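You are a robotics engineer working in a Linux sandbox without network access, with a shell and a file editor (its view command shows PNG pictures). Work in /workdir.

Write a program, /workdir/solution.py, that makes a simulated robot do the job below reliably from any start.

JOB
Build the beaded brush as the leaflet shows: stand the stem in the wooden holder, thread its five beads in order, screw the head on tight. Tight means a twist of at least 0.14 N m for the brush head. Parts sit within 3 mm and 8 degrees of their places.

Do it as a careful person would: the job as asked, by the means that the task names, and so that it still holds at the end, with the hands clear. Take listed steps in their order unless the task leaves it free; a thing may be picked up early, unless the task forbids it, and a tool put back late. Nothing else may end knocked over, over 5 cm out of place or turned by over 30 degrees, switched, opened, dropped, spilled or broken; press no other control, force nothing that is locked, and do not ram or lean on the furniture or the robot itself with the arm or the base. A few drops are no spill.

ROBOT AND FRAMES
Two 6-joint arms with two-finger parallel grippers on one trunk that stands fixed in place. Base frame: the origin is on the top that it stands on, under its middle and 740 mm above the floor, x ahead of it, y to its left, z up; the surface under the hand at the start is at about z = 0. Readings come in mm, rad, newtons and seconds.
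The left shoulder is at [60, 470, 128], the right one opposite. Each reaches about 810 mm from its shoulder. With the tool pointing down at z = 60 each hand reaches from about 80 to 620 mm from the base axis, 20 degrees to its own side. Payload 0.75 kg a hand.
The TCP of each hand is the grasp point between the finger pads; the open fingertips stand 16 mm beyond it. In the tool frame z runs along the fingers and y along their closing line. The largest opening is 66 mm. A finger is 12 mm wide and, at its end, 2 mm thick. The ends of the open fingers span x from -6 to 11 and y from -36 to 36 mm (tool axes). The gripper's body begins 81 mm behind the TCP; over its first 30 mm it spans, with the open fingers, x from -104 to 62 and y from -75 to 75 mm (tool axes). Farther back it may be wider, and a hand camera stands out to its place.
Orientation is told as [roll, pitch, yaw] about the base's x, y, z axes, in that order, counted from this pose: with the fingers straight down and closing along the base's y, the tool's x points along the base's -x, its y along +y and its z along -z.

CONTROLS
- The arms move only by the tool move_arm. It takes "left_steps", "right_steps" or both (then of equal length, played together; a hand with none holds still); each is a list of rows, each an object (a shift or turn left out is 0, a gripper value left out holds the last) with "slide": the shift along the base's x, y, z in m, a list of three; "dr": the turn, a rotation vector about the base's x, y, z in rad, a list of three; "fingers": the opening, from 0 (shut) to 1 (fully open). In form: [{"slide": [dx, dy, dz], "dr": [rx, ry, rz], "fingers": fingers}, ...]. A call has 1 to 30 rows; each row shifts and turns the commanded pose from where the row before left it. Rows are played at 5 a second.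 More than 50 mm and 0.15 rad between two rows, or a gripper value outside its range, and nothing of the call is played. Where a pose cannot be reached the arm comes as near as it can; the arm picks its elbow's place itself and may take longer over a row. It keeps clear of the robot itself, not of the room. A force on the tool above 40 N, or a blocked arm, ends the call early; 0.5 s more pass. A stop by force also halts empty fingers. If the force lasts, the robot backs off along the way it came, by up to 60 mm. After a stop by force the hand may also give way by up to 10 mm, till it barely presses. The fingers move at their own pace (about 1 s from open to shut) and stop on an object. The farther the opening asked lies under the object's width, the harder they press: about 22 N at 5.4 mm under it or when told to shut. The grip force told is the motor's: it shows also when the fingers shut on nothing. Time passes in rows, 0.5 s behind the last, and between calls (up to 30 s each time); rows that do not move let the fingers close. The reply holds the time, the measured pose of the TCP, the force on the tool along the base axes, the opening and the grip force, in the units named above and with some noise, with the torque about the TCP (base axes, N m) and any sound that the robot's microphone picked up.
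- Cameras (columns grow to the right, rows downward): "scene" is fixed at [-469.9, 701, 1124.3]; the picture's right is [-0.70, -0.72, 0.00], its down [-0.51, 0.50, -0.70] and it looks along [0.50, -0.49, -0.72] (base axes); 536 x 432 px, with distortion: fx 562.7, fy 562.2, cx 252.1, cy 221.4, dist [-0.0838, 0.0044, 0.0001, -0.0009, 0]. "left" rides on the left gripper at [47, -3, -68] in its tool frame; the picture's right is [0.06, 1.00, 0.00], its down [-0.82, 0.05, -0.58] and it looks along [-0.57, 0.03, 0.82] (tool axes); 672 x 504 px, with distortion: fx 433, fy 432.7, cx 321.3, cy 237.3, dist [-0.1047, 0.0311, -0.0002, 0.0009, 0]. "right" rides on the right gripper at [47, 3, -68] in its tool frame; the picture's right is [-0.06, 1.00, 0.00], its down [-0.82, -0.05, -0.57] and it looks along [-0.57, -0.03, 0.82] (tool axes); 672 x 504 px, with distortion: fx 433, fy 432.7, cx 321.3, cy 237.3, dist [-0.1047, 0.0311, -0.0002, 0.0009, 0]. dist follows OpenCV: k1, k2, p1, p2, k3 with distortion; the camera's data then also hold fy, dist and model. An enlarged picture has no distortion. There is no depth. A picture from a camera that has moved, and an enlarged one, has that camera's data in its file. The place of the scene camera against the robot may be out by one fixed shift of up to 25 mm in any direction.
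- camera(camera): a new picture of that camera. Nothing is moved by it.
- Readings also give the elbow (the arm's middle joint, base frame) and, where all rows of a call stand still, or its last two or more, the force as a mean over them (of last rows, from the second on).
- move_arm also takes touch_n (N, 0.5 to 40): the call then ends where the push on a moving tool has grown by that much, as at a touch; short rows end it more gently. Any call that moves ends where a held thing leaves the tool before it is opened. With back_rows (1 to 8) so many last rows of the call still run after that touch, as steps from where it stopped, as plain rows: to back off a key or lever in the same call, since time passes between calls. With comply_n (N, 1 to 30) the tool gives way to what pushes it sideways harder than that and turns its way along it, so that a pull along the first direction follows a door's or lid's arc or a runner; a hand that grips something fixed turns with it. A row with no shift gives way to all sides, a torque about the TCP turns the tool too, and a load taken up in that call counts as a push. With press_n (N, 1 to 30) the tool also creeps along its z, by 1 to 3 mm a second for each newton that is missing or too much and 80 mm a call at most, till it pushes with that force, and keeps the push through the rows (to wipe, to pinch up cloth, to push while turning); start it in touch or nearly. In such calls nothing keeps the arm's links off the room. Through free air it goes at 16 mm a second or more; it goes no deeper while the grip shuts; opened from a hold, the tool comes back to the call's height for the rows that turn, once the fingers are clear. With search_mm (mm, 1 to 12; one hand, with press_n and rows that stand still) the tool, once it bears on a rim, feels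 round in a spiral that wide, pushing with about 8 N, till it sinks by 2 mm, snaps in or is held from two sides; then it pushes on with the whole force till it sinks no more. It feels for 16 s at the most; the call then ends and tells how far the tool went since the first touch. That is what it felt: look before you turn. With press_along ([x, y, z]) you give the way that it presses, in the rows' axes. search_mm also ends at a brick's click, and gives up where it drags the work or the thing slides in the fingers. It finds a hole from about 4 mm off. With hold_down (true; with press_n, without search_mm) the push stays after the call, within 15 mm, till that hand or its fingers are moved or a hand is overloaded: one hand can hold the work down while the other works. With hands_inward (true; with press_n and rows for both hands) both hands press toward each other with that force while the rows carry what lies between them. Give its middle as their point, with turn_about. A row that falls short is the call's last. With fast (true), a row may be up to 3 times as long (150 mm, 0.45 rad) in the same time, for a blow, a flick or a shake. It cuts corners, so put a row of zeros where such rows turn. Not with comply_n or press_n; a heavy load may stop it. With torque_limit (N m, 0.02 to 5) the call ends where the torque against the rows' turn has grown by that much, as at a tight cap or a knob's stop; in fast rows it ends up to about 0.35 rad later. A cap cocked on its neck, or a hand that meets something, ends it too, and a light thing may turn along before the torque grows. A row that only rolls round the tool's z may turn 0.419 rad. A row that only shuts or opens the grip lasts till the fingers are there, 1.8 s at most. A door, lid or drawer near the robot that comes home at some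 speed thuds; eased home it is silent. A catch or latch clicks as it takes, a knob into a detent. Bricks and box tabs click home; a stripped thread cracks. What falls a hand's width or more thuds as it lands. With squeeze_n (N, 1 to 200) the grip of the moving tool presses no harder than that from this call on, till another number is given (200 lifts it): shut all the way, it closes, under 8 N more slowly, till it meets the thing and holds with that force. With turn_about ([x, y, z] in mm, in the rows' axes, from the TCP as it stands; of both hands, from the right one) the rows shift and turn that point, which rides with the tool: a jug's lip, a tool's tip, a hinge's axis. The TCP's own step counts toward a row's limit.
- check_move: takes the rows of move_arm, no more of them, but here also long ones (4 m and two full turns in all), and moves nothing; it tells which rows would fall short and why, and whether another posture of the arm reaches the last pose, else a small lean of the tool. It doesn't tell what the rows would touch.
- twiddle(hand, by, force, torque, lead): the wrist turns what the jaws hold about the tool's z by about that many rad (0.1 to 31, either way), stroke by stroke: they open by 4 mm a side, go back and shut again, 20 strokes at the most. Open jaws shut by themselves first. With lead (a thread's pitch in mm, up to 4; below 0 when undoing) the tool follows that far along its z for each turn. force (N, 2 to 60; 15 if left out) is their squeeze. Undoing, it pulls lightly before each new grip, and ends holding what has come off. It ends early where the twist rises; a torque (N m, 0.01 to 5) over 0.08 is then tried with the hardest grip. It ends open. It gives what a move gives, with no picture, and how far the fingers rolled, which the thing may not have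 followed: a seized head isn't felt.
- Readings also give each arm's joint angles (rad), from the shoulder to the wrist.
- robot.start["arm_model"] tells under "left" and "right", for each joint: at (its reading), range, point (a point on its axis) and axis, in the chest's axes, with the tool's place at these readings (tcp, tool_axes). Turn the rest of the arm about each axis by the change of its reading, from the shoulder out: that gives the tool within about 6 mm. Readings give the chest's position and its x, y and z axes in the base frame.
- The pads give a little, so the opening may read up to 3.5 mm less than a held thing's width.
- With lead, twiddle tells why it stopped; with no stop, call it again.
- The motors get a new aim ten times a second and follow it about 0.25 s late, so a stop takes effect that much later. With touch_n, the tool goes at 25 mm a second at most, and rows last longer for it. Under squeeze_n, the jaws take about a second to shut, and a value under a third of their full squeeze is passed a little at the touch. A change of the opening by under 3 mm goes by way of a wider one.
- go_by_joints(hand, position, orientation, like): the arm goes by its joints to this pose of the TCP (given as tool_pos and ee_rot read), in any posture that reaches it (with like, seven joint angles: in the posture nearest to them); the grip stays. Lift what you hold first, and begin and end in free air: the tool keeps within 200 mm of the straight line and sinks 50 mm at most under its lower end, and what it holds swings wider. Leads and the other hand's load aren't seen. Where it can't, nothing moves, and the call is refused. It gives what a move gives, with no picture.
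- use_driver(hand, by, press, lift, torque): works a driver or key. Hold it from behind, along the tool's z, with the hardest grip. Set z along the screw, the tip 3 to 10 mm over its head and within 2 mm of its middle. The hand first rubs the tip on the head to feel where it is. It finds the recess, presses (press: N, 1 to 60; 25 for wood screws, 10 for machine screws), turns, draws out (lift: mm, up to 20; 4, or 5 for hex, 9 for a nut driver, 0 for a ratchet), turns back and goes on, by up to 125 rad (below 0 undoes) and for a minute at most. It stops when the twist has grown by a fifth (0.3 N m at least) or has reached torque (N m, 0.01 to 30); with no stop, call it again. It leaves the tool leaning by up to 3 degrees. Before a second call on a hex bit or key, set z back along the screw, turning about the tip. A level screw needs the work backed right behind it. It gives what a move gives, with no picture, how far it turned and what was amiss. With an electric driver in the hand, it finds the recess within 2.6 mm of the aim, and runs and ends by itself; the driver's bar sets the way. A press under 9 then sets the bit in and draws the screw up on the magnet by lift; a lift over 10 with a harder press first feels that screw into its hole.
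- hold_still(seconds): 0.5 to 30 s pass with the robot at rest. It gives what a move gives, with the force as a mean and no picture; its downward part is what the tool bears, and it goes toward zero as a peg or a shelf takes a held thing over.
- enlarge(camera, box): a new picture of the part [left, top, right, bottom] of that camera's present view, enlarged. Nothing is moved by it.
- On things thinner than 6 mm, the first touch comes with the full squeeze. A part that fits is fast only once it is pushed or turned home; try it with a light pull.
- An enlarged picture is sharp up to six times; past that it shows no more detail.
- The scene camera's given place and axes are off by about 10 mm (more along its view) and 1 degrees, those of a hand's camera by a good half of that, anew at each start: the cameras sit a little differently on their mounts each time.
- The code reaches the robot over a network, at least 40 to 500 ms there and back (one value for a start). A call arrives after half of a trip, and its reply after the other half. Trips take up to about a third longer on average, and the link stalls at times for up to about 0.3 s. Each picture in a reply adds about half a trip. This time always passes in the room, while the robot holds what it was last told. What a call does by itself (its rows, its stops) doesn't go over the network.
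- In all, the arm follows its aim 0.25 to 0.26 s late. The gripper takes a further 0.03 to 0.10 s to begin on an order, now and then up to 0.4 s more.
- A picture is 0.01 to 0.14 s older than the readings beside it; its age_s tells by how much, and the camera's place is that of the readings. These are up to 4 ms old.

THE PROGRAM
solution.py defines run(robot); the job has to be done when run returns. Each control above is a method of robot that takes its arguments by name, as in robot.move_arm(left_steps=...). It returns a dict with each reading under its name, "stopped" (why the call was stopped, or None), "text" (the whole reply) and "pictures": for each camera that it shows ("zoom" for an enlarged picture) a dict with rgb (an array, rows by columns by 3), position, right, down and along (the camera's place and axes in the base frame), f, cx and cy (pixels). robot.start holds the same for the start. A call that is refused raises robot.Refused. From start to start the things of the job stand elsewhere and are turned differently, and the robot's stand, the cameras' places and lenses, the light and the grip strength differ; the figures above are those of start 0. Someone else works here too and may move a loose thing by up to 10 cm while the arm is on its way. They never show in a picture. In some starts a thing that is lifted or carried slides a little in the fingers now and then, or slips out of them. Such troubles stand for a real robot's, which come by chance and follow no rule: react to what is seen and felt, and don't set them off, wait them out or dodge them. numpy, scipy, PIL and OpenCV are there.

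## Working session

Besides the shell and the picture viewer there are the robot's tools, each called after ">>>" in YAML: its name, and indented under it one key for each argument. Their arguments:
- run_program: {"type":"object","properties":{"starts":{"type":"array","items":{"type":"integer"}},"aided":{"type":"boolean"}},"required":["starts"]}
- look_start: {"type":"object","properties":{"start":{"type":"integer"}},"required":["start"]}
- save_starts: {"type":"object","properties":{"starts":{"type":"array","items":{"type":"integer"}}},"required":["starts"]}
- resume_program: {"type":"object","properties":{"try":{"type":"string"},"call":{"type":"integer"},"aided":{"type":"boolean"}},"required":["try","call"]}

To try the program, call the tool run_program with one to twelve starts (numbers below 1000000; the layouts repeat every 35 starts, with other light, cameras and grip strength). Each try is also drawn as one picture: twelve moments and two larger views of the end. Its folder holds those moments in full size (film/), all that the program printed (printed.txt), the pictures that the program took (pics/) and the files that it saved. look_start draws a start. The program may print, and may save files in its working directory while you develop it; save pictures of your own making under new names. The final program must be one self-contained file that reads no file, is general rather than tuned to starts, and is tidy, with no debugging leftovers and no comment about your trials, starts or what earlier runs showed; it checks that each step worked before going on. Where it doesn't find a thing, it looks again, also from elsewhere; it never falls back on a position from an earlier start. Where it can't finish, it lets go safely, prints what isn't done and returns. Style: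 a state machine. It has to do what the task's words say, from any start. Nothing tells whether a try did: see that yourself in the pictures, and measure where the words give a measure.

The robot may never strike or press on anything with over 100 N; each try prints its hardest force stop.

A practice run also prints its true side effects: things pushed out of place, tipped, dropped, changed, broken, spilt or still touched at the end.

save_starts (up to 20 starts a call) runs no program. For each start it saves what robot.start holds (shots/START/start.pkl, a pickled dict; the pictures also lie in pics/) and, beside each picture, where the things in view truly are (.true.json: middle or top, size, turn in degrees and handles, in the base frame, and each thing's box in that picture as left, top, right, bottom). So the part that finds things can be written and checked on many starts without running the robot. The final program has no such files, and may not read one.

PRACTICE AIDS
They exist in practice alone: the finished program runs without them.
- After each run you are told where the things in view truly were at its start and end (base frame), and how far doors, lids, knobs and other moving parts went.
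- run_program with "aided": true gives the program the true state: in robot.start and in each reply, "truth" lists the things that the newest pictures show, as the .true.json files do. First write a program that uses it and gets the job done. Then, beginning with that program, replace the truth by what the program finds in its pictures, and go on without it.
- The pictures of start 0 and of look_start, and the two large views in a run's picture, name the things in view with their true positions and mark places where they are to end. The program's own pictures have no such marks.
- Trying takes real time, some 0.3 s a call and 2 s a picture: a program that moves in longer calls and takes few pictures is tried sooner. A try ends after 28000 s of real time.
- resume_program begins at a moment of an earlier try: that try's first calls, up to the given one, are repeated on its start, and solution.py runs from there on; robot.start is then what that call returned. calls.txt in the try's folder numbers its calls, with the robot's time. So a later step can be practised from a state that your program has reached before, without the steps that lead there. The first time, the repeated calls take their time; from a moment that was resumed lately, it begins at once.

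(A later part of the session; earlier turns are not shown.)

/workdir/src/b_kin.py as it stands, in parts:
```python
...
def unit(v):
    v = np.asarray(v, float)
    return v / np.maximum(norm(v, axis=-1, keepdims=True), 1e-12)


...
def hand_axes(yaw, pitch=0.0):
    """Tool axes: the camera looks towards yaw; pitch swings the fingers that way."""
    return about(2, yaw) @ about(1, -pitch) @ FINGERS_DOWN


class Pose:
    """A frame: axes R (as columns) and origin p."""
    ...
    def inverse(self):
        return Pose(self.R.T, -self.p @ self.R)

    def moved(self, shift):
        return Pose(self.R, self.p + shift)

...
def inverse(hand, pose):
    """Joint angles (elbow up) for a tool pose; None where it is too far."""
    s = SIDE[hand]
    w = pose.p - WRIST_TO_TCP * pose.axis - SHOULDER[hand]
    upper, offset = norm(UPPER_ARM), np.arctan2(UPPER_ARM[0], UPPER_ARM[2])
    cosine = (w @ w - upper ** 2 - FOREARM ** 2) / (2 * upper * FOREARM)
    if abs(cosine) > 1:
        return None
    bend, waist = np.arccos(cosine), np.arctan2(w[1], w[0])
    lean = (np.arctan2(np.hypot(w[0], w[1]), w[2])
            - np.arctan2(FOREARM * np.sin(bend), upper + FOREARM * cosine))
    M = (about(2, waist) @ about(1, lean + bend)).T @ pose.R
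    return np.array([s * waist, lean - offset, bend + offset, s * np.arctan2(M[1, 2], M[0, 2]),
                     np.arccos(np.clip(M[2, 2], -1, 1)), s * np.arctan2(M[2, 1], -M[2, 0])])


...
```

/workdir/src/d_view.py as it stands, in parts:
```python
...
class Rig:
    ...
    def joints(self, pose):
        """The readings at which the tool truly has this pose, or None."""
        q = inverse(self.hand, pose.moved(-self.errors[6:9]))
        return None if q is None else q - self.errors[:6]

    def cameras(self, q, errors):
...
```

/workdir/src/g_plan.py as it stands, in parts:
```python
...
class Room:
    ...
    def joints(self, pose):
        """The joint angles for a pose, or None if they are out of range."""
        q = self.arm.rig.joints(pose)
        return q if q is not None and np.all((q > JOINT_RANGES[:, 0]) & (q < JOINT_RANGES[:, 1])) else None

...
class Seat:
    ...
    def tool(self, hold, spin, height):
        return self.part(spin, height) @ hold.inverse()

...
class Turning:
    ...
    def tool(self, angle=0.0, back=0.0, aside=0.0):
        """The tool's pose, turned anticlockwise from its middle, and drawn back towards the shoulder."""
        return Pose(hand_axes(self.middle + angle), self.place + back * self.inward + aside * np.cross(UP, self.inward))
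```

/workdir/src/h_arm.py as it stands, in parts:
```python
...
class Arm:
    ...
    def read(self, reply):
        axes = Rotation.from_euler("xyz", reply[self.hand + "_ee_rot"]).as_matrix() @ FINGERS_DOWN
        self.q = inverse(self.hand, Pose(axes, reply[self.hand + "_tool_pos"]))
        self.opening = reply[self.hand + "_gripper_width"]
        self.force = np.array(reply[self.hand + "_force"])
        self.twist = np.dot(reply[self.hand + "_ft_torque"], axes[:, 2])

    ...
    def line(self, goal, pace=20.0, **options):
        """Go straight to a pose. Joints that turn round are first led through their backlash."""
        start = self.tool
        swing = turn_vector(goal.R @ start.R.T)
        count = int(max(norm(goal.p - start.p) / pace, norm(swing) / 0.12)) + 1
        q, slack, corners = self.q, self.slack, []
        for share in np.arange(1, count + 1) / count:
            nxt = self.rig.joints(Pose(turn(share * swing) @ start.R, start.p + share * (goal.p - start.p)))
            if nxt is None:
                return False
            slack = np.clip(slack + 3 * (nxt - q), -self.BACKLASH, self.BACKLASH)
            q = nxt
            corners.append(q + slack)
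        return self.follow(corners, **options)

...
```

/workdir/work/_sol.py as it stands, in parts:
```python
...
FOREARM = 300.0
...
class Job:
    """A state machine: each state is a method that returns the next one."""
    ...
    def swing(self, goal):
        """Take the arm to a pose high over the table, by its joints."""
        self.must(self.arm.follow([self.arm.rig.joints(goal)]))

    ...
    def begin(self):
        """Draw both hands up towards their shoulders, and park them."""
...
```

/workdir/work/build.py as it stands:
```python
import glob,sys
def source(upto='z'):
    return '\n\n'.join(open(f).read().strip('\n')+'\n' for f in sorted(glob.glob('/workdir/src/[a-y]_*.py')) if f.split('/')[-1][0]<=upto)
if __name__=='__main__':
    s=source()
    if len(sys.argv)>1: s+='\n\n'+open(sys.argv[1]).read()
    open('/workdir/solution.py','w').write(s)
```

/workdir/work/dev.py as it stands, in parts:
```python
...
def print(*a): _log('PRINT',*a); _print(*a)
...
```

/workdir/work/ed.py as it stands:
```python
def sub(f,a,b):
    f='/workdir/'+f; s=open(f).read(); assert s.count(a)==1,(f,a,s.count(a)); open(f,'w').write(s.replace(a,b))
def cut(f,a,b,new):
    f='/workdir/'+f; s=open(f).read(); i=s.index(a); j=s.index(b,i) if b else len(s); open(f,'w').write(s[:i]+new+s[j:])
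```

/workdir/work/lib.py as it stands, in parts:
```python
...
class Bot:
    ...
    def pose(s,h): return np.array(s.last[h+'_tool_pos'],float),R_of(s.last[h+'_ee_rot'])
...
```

```bash
cd /workdir/work; python3 - <<'E'
from ed import *
sub('src/b_kin.py','''    """Joint angles (elbow up) for a tool pose; None where it is too far."""''','''    """Joint angles (elbow up) for a tool pose; the arm is stretched where it is too far."""''')
sub('src/b_kin.py','''    cosine = (w @ w - upper ** 2 - FOREARM ** 2) / (2 * upper * FOREARM)
    if abs(cosine) > 1:
        return None
''','''    cosine = np.clip((w @ w - upper ** 2 - FOREARM ** 2) / (2 * upper * FOREARM), -1, 1)
''')
sub('src/d_view.py','''        """The readings at which the tool truly has this pose, or None."""
        q = inverse(self.hand, pose.moved(-self.errors[6:9]))
        return None if q is None else q - self.errors[:6]
''','''        """The readings at which the tool truly has this pose."""
        return inverse(self.hand, pose.moved(-self.errors[6:9])) - self.errors[:6]
''')
sub('src/g_plan.py','''        return q if q is not None and np.all(''','''        return q if np.all(''')
sub('src/h_arm.py','''            if nxt is None:
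                return False
''','')
E
cat > x1.py <<'E'
def run(robot):
    np.set_printoptions(suppress=True,precision=2,linewidth=200)
    job=Job(robot); job.begin(); arm=job.arms[0]; job.arm=arm
    job.swing(Pose(hand_axes(1.0,.4),[230,-120,200]))
    rng=np.random.default_rng(0)
    for size in (2,6,20,50):
        for k in (0,1,2,3,5):
            res=[]
            for rep in range(3):
                goal=Pose(hand_axes(1.0,.4),[230,-120,200]+size*.7*unit(rng.normal(size=3)))
                rows=arm.rows; arm.rows=lambda aims:rows(aims)+[{}]*k
                arm.line(goal); del arm.rows
                p=arm.tool.p; arm.read(robot.hold_still(seconds=1.5)); res+=[norm(arm.tool.p-p),norm(arm.tool.p-goal.p)]
            print(size,k,'creep',np.array(res[::2]),'final err',np.array(res[1::2]))
E
cd ..; python3 work/build.py work/x1.py
```

```text
(no output)
```

>>> run_program:
  starts: [44]
  aided: true

```text
start 44: the program ran to its end; ended at 213 s after 125 calls; force stops 0; side effects: none; picture: runs/027_start44/film.png
truly, at the start (base frame, mm): brush stem middle [357.0, -278.0, 68.0], turned -76.0 degrees; teal bead middle [126.0, 187.0, 9.0], turned -63.0 degrees; white bead middle [389.0, -24.0, 7.0], turned 37.0 degrees; pink bead middle [380.0, -144.0, 10.0], turned -175.0 degrees; gold bead middle [147.0, -64.0, 6.0], turned 174.0 degrees; purple bead middle [237.0, -62.0, 9.0], turned 89.0 degrees; brush head middle [252.0, -124.0, 35.0], turned 74.0 degrees; parts board middle [320.0, 110.0, 9.0], turned -90.0 degrees; black bead middle [295.0, 135.0, 17.0], turned -90.0 degrees; orange bead middle [345.0, 160.0, 19.0], turned -90.0 degrees; leaflet middle [592.0, 2.0, 133.0], turned -84.0 degrees; parts board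 middle [364.0, -307.0, 12.0], turned -76.0 degrees
truly, at the end (base frame, mm): brush stem middle [357.0, -278.0, 68.0], turned -76.0 degrees; teal bead middle [126.0, 187.0, 9.0], turned -63.0 degrees; white bead middle [389.0, -24.0, 7.0], turned 37.0 degrees; pink bead middle [380.0, -144.0, 10.0], turned -175.0 degrees; gold bead middle [147.0, -64.0, 6.0], turned 174.0 degrees; purple bead middle [237.0, -62.0, 9.0], turned 89.0 degrees; brush head middle [252.0, -124.0, 35.0], turned 74.0 degrees; parts board middle [364.0, -307.0, 12.0], turned -76.0 degrees; parts board middle [320.0, 110.0, 9.0], turned -90.0 degrees; black bead middle [295.0, 135.0, 17.0], turned -90.0 degrees; orange bead middle [345.0, 160.0, 19.0], turned -90.0 degrees; leaflet middle [592.0, 2.0, 133.0], turned -84.0 degrees
2 0 creep [1.45 1.02 0.98] final err [2.31 0.68 1.88]
2 1 creep [0.41 0.36 0.46] final err [1.48 1.11 0.54]
2 2 creep [0.51 0.54 0.5 ] final err [1.97 1.36 1.45]
2 3 creep [0.57 0.24 0.88] final err [1.5  0.77 1.1 ]
2 5 creep [1.04 0.55 0.66] final err [1.54 1.35 0.98]
6 0 creep [1.5  0.6  1.68] final err [0.9  1.62 0.9 ]
6 1 creep [0.14 0.37 1.04] final err [0.83 1.45 0.43]
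6 2 creep [0.64 0.66 0.28] final err [1.94 1.72 0.84]
6 3 creep [0.33 0.47 0.67] final err [1.16 0.67 0.8 ]
6 5 creep [0.24 0.64 0.22] final err [1.27 2.66 0.87]
20 0 creep [1.35 1.55 0.57] final err [2.33 1.39 2.18]
20 1 creep [0.85 0.75 0.49] final err [2.05 2.06 2.63]
20 2 creep [0.6  0.86 0.41] final err [0.64 2.03 1.97]
20 3 creep [0.79 0.71 0.35] final err [1.37 1.71 0.79]
20 5 creep [0.45 0.32 0.77] final err [0.71 2.06 1.19]
50 0 creep [1.62 1.49 1.  ] final err [0.95 2.41 2.38]
50 1 creep [0.41 1.27 0.97] final err [2.3  1.96 2.45]
50 2 creep [0.45 0.84 1.02] final err [1.43 1.29 1.27]
50 3 creep [1.17 0.73 0.9 ] final err [0.68 2.52 2.19]
50 5 creep [1.51 0.46 0.46] final err [2.   0.93 1.06]
```

```bash
cd /workdir && wc -l src/* && cat src/a_head.py src/h_arm.py
```

```text
   29 src/a_head.py
  116 src/b_kin.py
  229 src/c_shape.py
  200 src/d_view.py
  203 src/e_fit.py
  306 src/f_world.py
  273 src/g_plan.py
  140 src/h_arm.py
  461 src/i_job.py
 1957 total
"""Build the beaded brush."""

import copy
from collections import Counter
from functools import cache, cached_property
from itertools import product

import cv2
import numpy as np
from numpy.linalg import norm
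from scipy.optimize import least_squares
from scipy.sparse.csgraph import shortest_path
from scipy.spatial import ConvexHull
from scipy.spatial.transform import Rotation

# The parts in the leaflet's order.
ORDER = ("stem", "teal bead", "white bead", "pink bead", "gold bead", "purple bead", "head")
HEAD_DEPTH = 5.5        # mm that the head slides onto the rod before its thread takes
SCREW_GRIP = 17.5       # mm above the head's middle at which the TCP turns it
TIGHT = 0.14            # N m

UP = np.array([0.0, 0.0, 1.0])
HANDS = ("right", "left")
SIDE = {"right": 1, "left": -1}
SHOULDER = {"right": np.array([60.0, -470.0, 128.0]), "left": np.array([60.0, 470.0, 128.0])}
UPPER_ARM = np.array([59.55, 0.0, 300.0])
FOREARM = 300.0
WRIST_TO_TCP = 199.7
FINGERS_DOWN = np.diag([-1.0, 1.0, -1.0])
# --------------------------------------------------------------------------
# Arms
# --------------------------------------------------------------------------

class Arm:
    """One arm with its gripper and camera. Poses are true ones, in the base frame.

    q: the joint readings. aim: the joint angles that the motors were last told.
    slack: how far the aim is thought to lead each joint against its friction.
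    """

    BACKLASH = np.array([2.5, 13.0, 4.5, 2.0, 3.5, 2.0]) * 1e-3
    FRICTION = 5.0      # N that the joints' friction reads as while the tool sinks

    def __init__(self, robot, hand):
        self.robot, self.hand = robot, hand
        self.rig = Rig(hand, robot.start)
        self.read(robot.start)
        self.aim, self.slack = inverse(hand, Pose(FINGERS_DOWN, robot.start[hand + "_tool_pos"])), np.zeros(6)

    def read(self, reply):
        axes = Rotation.from_euler("xyz", reply[self.hand + "_ee_rot"]).as_matrix() @ FINGERS_DOWN
        self.q = inverse(self.hand, Pose(axes, reply[self.hand + "_tool_pos"]))
        self.opening = reply[self.hand + "_gripper_width"]
        self.force = np.array(reply[self.hand + "_force"])
        self.twist = np.dot(reply[self.hand + "_ft_torque"], axes[:, 2])

    @property
    def tool(self):
        return self.rig.tool(self.q)

    @property
    def holds(self):
        """Whether the shut fingers have one of the parts between them."""
        return 9 < self.opening < 33

    def rows(self, aims):
        R, p = forward(self.hand, np.vstack([self.aim, aims]))[:2]
        turns = turn_vector(R[1:] @ R[:-1].transpose(0, 2, 1))
        return [{"slide": (s / 1000).tolist(), "dr": t.tolist()} for s, t in zip(np.diff(p, axis=0), turns)]

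    def send(self, rows, **options):
        """Play rows; False if the robot stopped them, which sets its aim to where it is."""
        reply = self.robot.move_arm(**{self.hand + "_steps": rows}, **options)
        self.read(reply)
        if reply["stopped"]:
            self.aim, self.slack = self.q, np.zeros(6)
        return not reply["stopped"]

    def play(self, aims, **options):
        for first in range(0, len(aims), 30):
            if not self.send(self.rows(aims[first:first + 30]), **options):
                return False
            self.aim = aims[first:first + 30][-1]
        return True

    def follow(self, corners, pace=35.0, **options):
        """Go through these joint angles, at pace mm a row at most."""
        before, lead = self.q, self.aim - self.q - self.slack
        aims = [self.aim]
        for corner in corners:
            R, p = forward(self.hand, np.linspace(aims[-1], corner + lead, 9))[:2]
            turns = norm(turn_vector(R[1:] @ R[:-1].transpose(0, 2, 1)), axis=1)
            count = 8 * max(norm(np.diff(p, axis=0), axis=1).max() / pace, turns.max() / 0.13)
            aims += list(np.linspace(aims[-1], corner + lead, int(count) + 2)[1:])
        if not self.play(aims[1:], **options):
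            return False
        moved = self.q - before
        led = (abs(moved) > 0.002) & (moved * (aims[-1] - aims[-2]) > 0)
        self.slack = np.clip(np.where(led, np.sign(moved), corners[-1] - self.q), -self.BACKLASH, self.BACKLASH)
        return True

    def line(self, goal, pace=20.0, **options):
        """Go straight to a pose. Joints that turn round are first led through their backlash."""
        start = self.tool
        swing = turn_vector(goal.R @ start.R.T)
        count = int(max(norm(goal.p - start.p) / pace, norm(swing) / 0.12)) + 1
        q, slack, corners = self.q, self.slack, []
        for share in np.arange(1, count + 1) / count:
            nxt = self.rig.joints(Pose(turn(share * swing) @ start.R, start.p + share * (goal.p - start.p)))
            slack = np.clip(slack + 3 * (nxt - q), -self.BACKLASH, self.BACKLASH)
            q = nxt
            corners.append(q + slack)
        return self.follow(corners, **options)

    def settle(self, goal, tolerance=0.4, tries=6):
        """Go to a pose and correct what the soft joints leave over."""
        for _ in range(tries):
            if not self.line(goal):
                return False
            if norm(self.tool.p - goal.p) < tolerance and norm(turn_vector(goal.R @ self.tool.R.T)) < 0.008:
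                break
        return True

    def can_follow(self, corners):
        """Whether the robot itself finds the way through these joint angles in reach."""
        ends = [self.aim, *corners]
        aims = np.vstack([np.linspace(a, b, 30 // len(corners) + 1)[1:] for a, b in zip(ends, ends[1:])])
        return "fall short" not in self.robot.check_move(**{self.hand + "_steps": self.rows(aims)})["text"]

    def lower(self, goal, entry):
        """Lower the tool plumb to a pose, with most care round the height entry. False at a touch."""
        pushes = [self.FRICTION]
        for _ in range(70):
            off = self.tool.p - goal.p
            if off[2] < 0.4:
                return True
            above = self.tool.p[2] - entry
            step = 7.0 if above < -9 and off[2] > 10 else np.clip(above - 6, 2, 5)
            if not self.line(goal.moved(max(off[2] - step, 0) * UP)):
                break
            if self.tool.p[2] - goal.p[2] < off[2] - 1.2:
                pushes.append(self.force[2])
            if self.force[2] > np.median(pushes) + 7:
                break
        return False

    def roll(self, angle, step=0.13, **options):
        """Turn the last joint alone, clockwise as seen along the fingers."""
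        turns = np.linspace(0, SIDE[self.hand] * angle, int(abs(angle) / step) + 2)[1:]
        return self.play(self.aim + turns[:, None] * np.eye(6)[5], **options)

    def fingers(self, opening):
        """Open or shut the fingers; they are told anew if a stop has halted them."""
        any(self.send([{"fingers": float(np.clip(opening / 66.0, 0, 1))}, {}]) for _ in range(3))

    def look(self):
        return View(self.rig, self.robot.camera(camera=self.hand)["pictures"][self.hand], self.opening)

    def zoom(self, point, width):
        """An enlarged picture round a point that shows about width mm across."""
        lens = self.rig.lens
        local = (self.tool @ self.rig.mount()).local(point)
        xy = local[:2] / max(local[2], 1.0)
        middle = [lens["cx"], lens["cy"]] + lens["f"] * xy * (1 + lens["dist"][0] * min(xy @ xy, 1.0))
        full = np.array(lens["rgb"].shape[1::-1])
        size = np.clip(lens["f"] * width / max(local[2], 1.0) / full[0], 1 / 6, 1) * full
        corner = np.clip(middle - size / 2, 0, full - size)
        box = [int(n) for n in np.r_[corner, corner + size]]
        return View(self.rig, self.robot.enlarge(camera=self.hand, box=box)["pictures"]["zoom"], self.opening)
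```

```bash
cd /workdir && cat src/i_job.py
```

```text
# --------------------------------------------------------------------------
# The job
# --------------------------------------------------------------------------

# Tool poses (x, y, z, yaw, pitch) of the right arm; the left arm's are their mirror images.
PARKED = (220, -470, 290, 0.0, 0.0)
SURVEY = [(170, -430, 270, 0.25, -0.1), (130, -350, 290, 0.7, 0.05), (120, -380, 270, 1.75, -0.1),
          (260, -330, 280, 2.4, 0.0), (290, -180, 290, 2.6, 0.05), (200, -170, 300, 1.5, -0.3),
          (130, -130, 270, 0.1, 0.25), (250, -250, 280, 1.1, 0.3)]
STRAY = np.array([90, 90, 60, 0.7, 0.2])


class Setback(Exception):
    """A step did not work."""


def station(arm, x, y, z, yaw, pitch):
    return Pose(hand_axes(SIDE[arm.hand] * yaw, pitch), [x, SIDE[arm.hand] * y, z])


class Job:
    """A state machine: each state is a method that returns the next one."""

    def __init__(self, robot):
        self.robot, self.world = robot, World()
        self.arms = [Arm(robot, hand) for hand in HANDS]
        self.fitted = []
        self.tries, self.chance = Counter(), np.random.default_rng(0)
        self.offsets = {}       # per hand: where it sees the rod's tip, from where the tip should be
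        self.free_twists = []   # what the wrist reads while the head runs freely
        self.tried_spins = []   # how the held part has been turned on its ways to the seat
        self.in_the_way = None  # a part that is being moved away from the holder
        self.grip = self.seat = self.spin = self.rested = self.turning = None
        self.calibrated = self.carrying = self.at_head = self.tight = False

    def run(self):
        state = self.begin
        while state:
            try:
                state = state()
            except (Setback, self.robot.Refused) as setback:
                print(f"{self.part}: {setback}")
                if state == self.finish:
                    break
                state = self.recover if self.again("setback", 12) else self.finish
        missing = [f"the {name} is not fitted" for name in ORDER if name not in self.fitted]
        missing += ["the head is not tight"] * (not self.tight)
        print("Not done: " + ", ".join(missing) + "." if missing else "The brush is built.")

    @property
    def part(self):
        return self.in_the_way or ORDER[min(len(self.fitted), len(ORDER) - 1)]

    def again(self, what, most):
        """Count a try with the present part; False once there have been too many."""
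        self.tries[self.part, what] += 1
        return self.tries[self.part, what] <= most

    # Moves

    def room(self):
        if self.carrying:
            return Room(self.arm, self.world.solids([self.part]), self.arm.opening,
                        load_balls(self.part, self.grip.hold))
        return Room(self.arm, self.world.solids(), self.arm.opening)

    def must(self, done):
        """Check that a move came to its end, and that a carried part is still there."""
        if self.carrying and not self.arm.holds:
            raise Setback("it left the fingers")
        if not done:
            raise Setback("the arm was stopped")

    def reach(self, goal):
        """Take the arm to a pose by a free way; False if there is none."""
        route = self.room().route(goal)
        if not route or not self.arm.can_follow(route):
            return False
        for corner in route:
            self.must(self.arm.follow([corner]))
        return True

    def travel(self, goal):
        if not self.reach(goal):
            raise Setback("no free way")

    def swing(self, goal):
        """Take the arm to a pose high over the table, by its joints."""
        self.must(self.arm.follow([self.arm.rig.joints(goal)]))

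    def use(self, arm):
        """Go on with an arm; the other one is parked first."""
        if arm is not self.arm:
            self.park()
            self.arm = arm

    def park(self):
        self.travel(station(self.arm, *PARKED))

    def let_go(self, opening):
        self.arm.fingers(opening)
        self.carrying = False

    def roll_left(self, angle):
        """How far clockwise the hand at the head has to roll to stand at an angle from its middle."""
        return SIDE[self.arm.hand] * (self.arm.rig.joints(self.turning.tool(angle))[5] - self.arm.q[5])

    def roll_to(self, angle):
        self.must(self.arm.roll(self.roll_left(angle)))

    def back_off(self):
        """Let go, and draw the hand away from what it was at."""
        arm = self.arm
        self.let_go(max(arm.opening, 50 if self.at_head else 40))
        if self.at_head:
            self.at_head = False
            self.roll_to(0)
            arm.line(self.turning.tool(back=55), pace=10)
        else:
            arm.line(arm.tool.moved(-30 * arm.tool.axis), pace=10)

    def off_seat(self):
        """How far the part in the fingers is, or last was, beside the plumb line through its seat."""
        return norm((self.arm.tool @ self.grip.hold).p[:2] - self.seat.mouth[:2])

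    def draw_out(self):
        """Lift the held part plumb till it is clear of its seat."""
        tool, clear = self.arm.tool, self.seat.tool(self.grip.hold, self.spin, 22)
        self.must(self.arm.line(tool.moved(((clear.p - tool.p) * UP).clip(0)), pace=8))

    def put_down(self):
        """Put the held part on a free spot and back off; False if there is no such spot."""
        arm, goal = self.arm, free_spot(self.world, self.grip, self.part, self.rested)
        if goal:
            self.travel(goal.moved(35 * UP))
            arm.lower(goal, goal.p[2])
            self.world.put(self.part, arm.tool @ self.grip.hold)
            self.let_go(self.grip.opening)
            self.must(arm.line(backed_off(arm.tool)[-1]))
        return bool(goal)

    # Looks

    def views_from(self, poses, point, width):
        """Enlarged pictures of a point from some poses, which lie near the hand."""
        views = []
        for pose in poses:
            self.must(self.arm.line(pose))
            views.append(self.arm.zoom(point, width))
            if self.carrying:
                views[-1].fingers.append(SHAPES[self.part].solid.at(views[-1].tool @ self.grip.hold))
        return views

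    def measure(self, name, poses, expected):
        """The exact pose of a thing that lies about where it is expected, seen from some poses; or None."""
        views = self.views_from(poses, expected.p, 55 + 3 * SHAPES[name].high)
        return sharpen(name, views, expected, self.world.blockers([name]), 9)

    def examine(self, name):
        """Look at a thing from three sides and note its pose; False if it is not there."""
        for _ in range(3):
            expected = self.world.poses[name].p
            arm, (poses, cost) = min(((arm, outlooks(self.world, arm, name)) for arm in self.arms),
                                     key=lambda option: option[1][1] + 0.01 * norm(SHOULDER[option[0].hand] - expected))
            if not poses:
                raise Setback(f"no hand can look at the {name}")
            self.use(arm)
            arm.fingers(66)
            views = []
            for pose in poses:
                self.travel(pose)
                views.append(arm.look())
            pose = self.world.recognise(name, views)
            if not pose:
                return False
            self.world.put(name, pose)
            if norm(pose.p - expected) < 20:
                return True
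        return False

    def sight_load(self):
        """Measure how the part lies in the fingers."""
        grip, size = self.grip, SHAPES[self.part].high
        view = self.arm.zoom((self.arm.tool @ grip.hold).p, 30 + 2.5 * size)
        hold, share = find_load(self.part, [view.place(Pose(np.eye(3), np.zeros(3)))], grip.hold)
        if share > 0.3:
            grip.hold = hold

    # States

    def begin(self):
        """Draw both hands up towards their shoulders, and park them."""
        for self.arm in self.arms:
            tool, shoulder = self.arm.tool, SHOULDER[self.arm.hand]
            out = (tool.p - shoulder)[:2]
            self.swing(Pose(tool.R, [*shoulder[:2] + out * min(1, 300 / norm(out)), PARKED[2]]))
            self.swing(station(self.arm, *PARKED))
        return self.calibrate

    def calibrate(self):
        """Look over the table, and learn from the pictures where the hands and cameras truly are."""
        views = []
        for self.arm in self.arms:
            own = []
            for place in SURVEY:
                self.swing(station(self.arm, *place))
                own.append(self.arm.look())
            self.swing(station(self.arm, *PARKED))
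            self.arm.rig.balance(own)
            if not find_fingertips(own):
                raise Setback("a hand's camera does not show its fingers")
            views += [view.place() for view in own]
        adjust([arm.rig for arm in self.arms], first_marks(views))
        self.calibrated = True
        self.world.take_stock([view.place() for view in views], self.fitted)
        return self.find_holder

    def search(self):
        """Look over the whole table again, each time from other places."""
        if not self.again("search", 5):
            return self.finish
        print(f"{self.part}: looking again")
        views, stray = [], STRAY * min(self.tries[self.part, "search"] / 3, 1)
        for arm in sorted(self.arms, key=lambda arm: arm is not self.arm):
            self.use(arm)
            arm.fingers(66)
            for place in SURVEY + self.chance.uniform(-1, 1, np.shape(SURVEY)) * stray:
                if self.reach(station(arm, *place)):
                    views.append(arm.look())
        self.world.take_stock(views, self.fitted)
        return self.inspect if self.seat else self.find_holder

    def find_holder(self):
        if "holder" in self.world.poses and self.examine("holder"):
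            self.seat = Seat(self.part, self.world.poses["holder"])
            return self.make_room
        self.world.poses.pop("holder", None)
        return self.search

    def make_room(self):
        """Before the stem goes in, turn to a part that could not be taken from beside it."""
        poses, later = self.world.poses, World()
        for name in ORDER[1:]:
            if name in poses and norm((poses[name].p - poses["holder"].p)[:2]) < 65 and self.examine(name):
                later.poses = {**poses, "brush": poses["holder"]}
                if not grips(later, self.arms, name) and self.again("make room", 4):
                    self.in_the_way = name
                    return self.plan
        return self.inspect

    def inspect(self):
        """Find how the next part lies."""
        if self.part not in self.world.poses or not self.examine(self.part):
            return self.search
        return self.accept if self.seat.takes(self.world.poses[self.part]) else self.plan

    def plan(self):
        """Choose an arm and a grip, and go there. If need be, the hand may stay a little short of the grip."""
        options = grips(self.world, self.arms, self.part)
        for short, self.grip in product((0, 4), options[:30] + options[30::3][:40]):
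            arm, tool = self.grip.arm, self.grip.tool
            self.use(arm)
            room, hover = Room(arm, self.world.solids(), self.grip.opening), backed_off(tool)[-1]
            route = room.route(hover)
            if route and arm.can_follow([*route, arm.rig.joints(tool.moved(-short * tool.axis))]):
                arm.fingers(self.grip.opening)
                self.travel(hover)
                return self.approach
        raise Setback("no grip is free")

    def approach(self):
        """Measure the part on the way in, and go round it."""
        arm, grip = self.arm, self.grip
        expected = grip.tool @ grip.hold
        self.rested = self.measure(self.part, backed_off(grip.tool)[:0:-1], expected)
        if not self.rested:
            self.must(arm.line(backed_off(grip.tool)[-1]))
            return self.inspect if self.again("approach", 4) else self.search
        goal = grip.tool.moved(self.rested.p - expected.p)
        for distance in (16, 10, 6, 3.5, 1.5):
            self.must(arm.line(goal.moved(-distance * goal.axis), pace=6))
        self.must(arm.settle(goal, 1.3, 3))
        return self.grasp

    def grasp(self):
        """Shut the fingers on the part and lift it."""
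        arm, grip = self.arm, self.grip
        grip.hold = arm.tool.inverse() @ self.rested
        grip.hold.p[1] = 0
        arm.fingers(0)
        if not arm.holds:
            raise Setback("the fingers missed it")
        self.carrying, self.tried_spins = True, []
        self.must(arm.line(arm.tool.moved(15 * UP), pace=5))
        self.must(arm.line(arm.tool.moved(20 * UP), pace=10))
        return self.carry

    def carry(self):
        """Bring the part to its seat."""
        self.sight_load()
        self.seat = Seat(self.part, self.world.poses["holder"])
        if self.part != "stem":
            self.seat.mouth += self.offsets.get(self.arm.hand, 0)
        cost, self.spin = self.seat.best_spin(self.arm, self.world.solids([self.part]), self.grip.hold,
                                              self.grip.opening, self.tried_spins)
        self.tried_spins.append(self.spin)
        if cost == np.inf or self.in_the_way:
            return self.set_down
        self.travel(self.seat.outlooks(self.arm, self.grip.hold, self.spin)[0])
        self.sight_load()
        return self.align

    def align(self):
        """Measure the socket or the rod's tip, in the posture in which the part will go in."""
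        arm, seat = self.arm, self.seat
        poses = seat.outlooks(arm, self.grip.hold, self.spin)
        if self.part == "stem":
            holder = self.measure("holder", poses, seat.holder)
            if not holder:
                raise Setback("the socket can't be made out")
            seat.mouth = holder.place([0, 0, SHAPES["holder"].high])
            self.spin += wrap(np.arctan2(holder.R[1, 0], holder.R[0, 0]) - self.spin, np.pi / 3)
        else:
            views = self.views_from(poses, seat.mouth - 4 * UP, 55)
            tip = None if self.offsets.pop(arm.hand, None) is None else find_tip(views, seat.mouth, 5)
            tip = find_tip(views, seat.mouth, 10) if tip is None else tip
            if tip is None:
                raise Setback("the rod's tip can't be made out")
            seat.mouth, self.offsets[arm.hand] = tip, tip - Seat(self.part, seat.holder).mouth
        return self.insert

    def insert(self):
        """Lower the part into the socket or onto the rod. After a miss, aim farther or nearer than it looks."""
        arm, seat = self.arm, self.seat
        sight = unit(seat.tool(self.grip.hold, self.spin, 0).R @ CLEAR_SIGHT * [1, 1, 0])
        seat.mouth = seat.mouth + (0, 2.2, -2.2, 0)[self.tries[self.part, "insert"] % 4] * sight
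        start = seat.tool(self.grip.hold, self.spin, 19)
        if arm.tool.p[2] < start.p[2] - 5:
            self.draw_out()
        self.must(arm.line(start, pace=10))
        self.sight_load()
        entry = seat.tool(self.grip.hold, self.spin, 0).p[2]
        end = -1.0 if self.part == "head" else 1.0
        arm.lower(seat.tool(self.grip.hold, self.spin, end - seat.depth), entry)
        self.must(True)
        self.sight_load()
        if entry - arm.tool.p[2] > min(seat.depth - 2.7, 9) and self.off_seat() < 7:
            return self.release
        self.draw_out()
        print(f"{self.part}: it did not go in")
        self.tries[self.part, "insert"] += 1
        return self.carry if self.tries[self.part, "insert"] % 4 else self.set_down

    def release(self):
        """Let go, back off, and see that the part sits where it belongs."""
        seat = self.seat
        self.let_go(self.grip.opening)
        self.world.poses[self.part] = seat.part(self.spin, -seat.depth)
        pose = self.measure(self.part, backed_off(self.arm.tool)[1:], self.world.poses[self.part])
        return self.accept if pose and seat.takes(pose) else self.inspect

    def accept(self):
        """Note that the part is on its seat, and turn to the next one."""
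        name, holder = self.part, self.world.poses["holder"]
        seat = Seat(name, holder)
        self.world.poses[name] = seat.part(seat.spins[0], -seat.depth)
        self.fitted.append(name)
        self.seat = Seat(self.part, holder)
        return self.reach_head if name == "head" else self.inspect

    def set_down(self):
        """Put the part down, to take it anew."""
        if not (self.again("set down", 4) and self.put_down()):
            return self.finish
        if self.in_the_way:
            self.in_the_way, self.seat = None, Seat("stem", self.seat.holder)
            return self.make_room
        return self.inspect

    def reach_head(self):
        """Bring an upright hand round the head."""
        head = self.world.poses["head"]
        place = head.place([0, 0, SCREW_GRIP])
        self.turning = turning = max((Turning(self.world, arm, place) for arm in self.arms), key=lambda turning:
                                     np.ptp(turning.span) - 0.001 * norm(SHOULDER[turning.arm.hand] - place))
        if np.ptp(turning.span) < 1:
            raise Setback("no hand can turn it")
        self.use(turning.arm)
        self.arm.fingers(66)
        poses = [turning.tool(back=55, aside=aside) for aside in (22, -22)]
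        self.travel(poses[0])
        head = self.measure("head", poses, head.moved(self.offsets.get(self.arm.hand, 0)))
        if not head:
            self.fitted.pop()
            return self.inspect if self.again("reach", 4) else self.finish
        turning.place = head.place([0, 0, SCREW_GRIP])
        self.must(self.arm.line(turning.tool(back=40)))
        self.must(self.arm.line(turning.tool(), pace=10))
        self.at_head = True
        return self.stroke

    def stroke(self):
        """Take a new grip and turn the head till the wrist is at its end or the twist rises."""
        arm, (first, last) = self.arm, self.turning.span
        arm.fingers(50)
        self.roll_to(first)
        self.must(arm.settle(self.turning.tool(first), 1.0, 4))
        arm.fingers(0)
        if not arm.holds:
            raise Setback("it is not between the fingers")
        for _ in range(3):
            if not arm.roll((first - last) / 3, 0.1, torque_limit=0.08):
                return self.tighten
            self.free_twists.append(-arm.twist)
        if not self.again("stroke", 45 / (first - last)):
            raise Setback("its thread does not take")
        return self.stroke

    def tighten(self):
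        """Turn on in small steps till the twist lies well over what counts as tight."""
        arm, twists = self.arm, []
        friction = np.median(self.free_twists) if self.free_twists else 0.08
        while self.roll_left(self.turning.span[1]) > 0.04 and len(twists) < 40:
            self.must(arm.roll(0.04))
            twists.append(-arm.twist - friction)
            if len(twists) > 2 and np.mean(twists[-3:]) > TIGHT + 0.06:
                break
        self.tight = len(twists) > 2 and np.mean(twists[-3:]) > TIGHT + (0.06 if len(twists) < 40 else 0.02)
        return self.finish if self.tight or not self.again("tighten", 8) else self.stroke

    def recover(self):
        """After a setback: go on with a part that is still held, else let go, back off and look again."""
        arm = self.arm
        if not self.calibrated:
            return self.begin
        lost = self.carrying
        if self.carrying:
            arm.fingers(0)
            if arm.holds:
                if self.off_seat() < 18:
                    self.draw_out()
                return self.carry if self.again("carry", 3) else self.set_down
        threaded = lost and self.off_seat() < 12
        self.back_off()
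        if "head" in self.fitted:
            return self.reach_head
        if threaded:
            self.world.poses[self.part] = self.seat.part(self.spin, -self.seat.depth)
        return self.inspect if threaded or self.seat and not lost and self.again("inspect", 2) else self.search

    def finish(self):
        """Let go and take the hand clear."""
        if self.carrying and not self.put_down():
            self.arm.lower(self.arm.tool.moved(-self.arm.tool.p[2] * UP), 0)
        self.back_off()
        self.park()


def run(robot):
    Job(robot).run()
```

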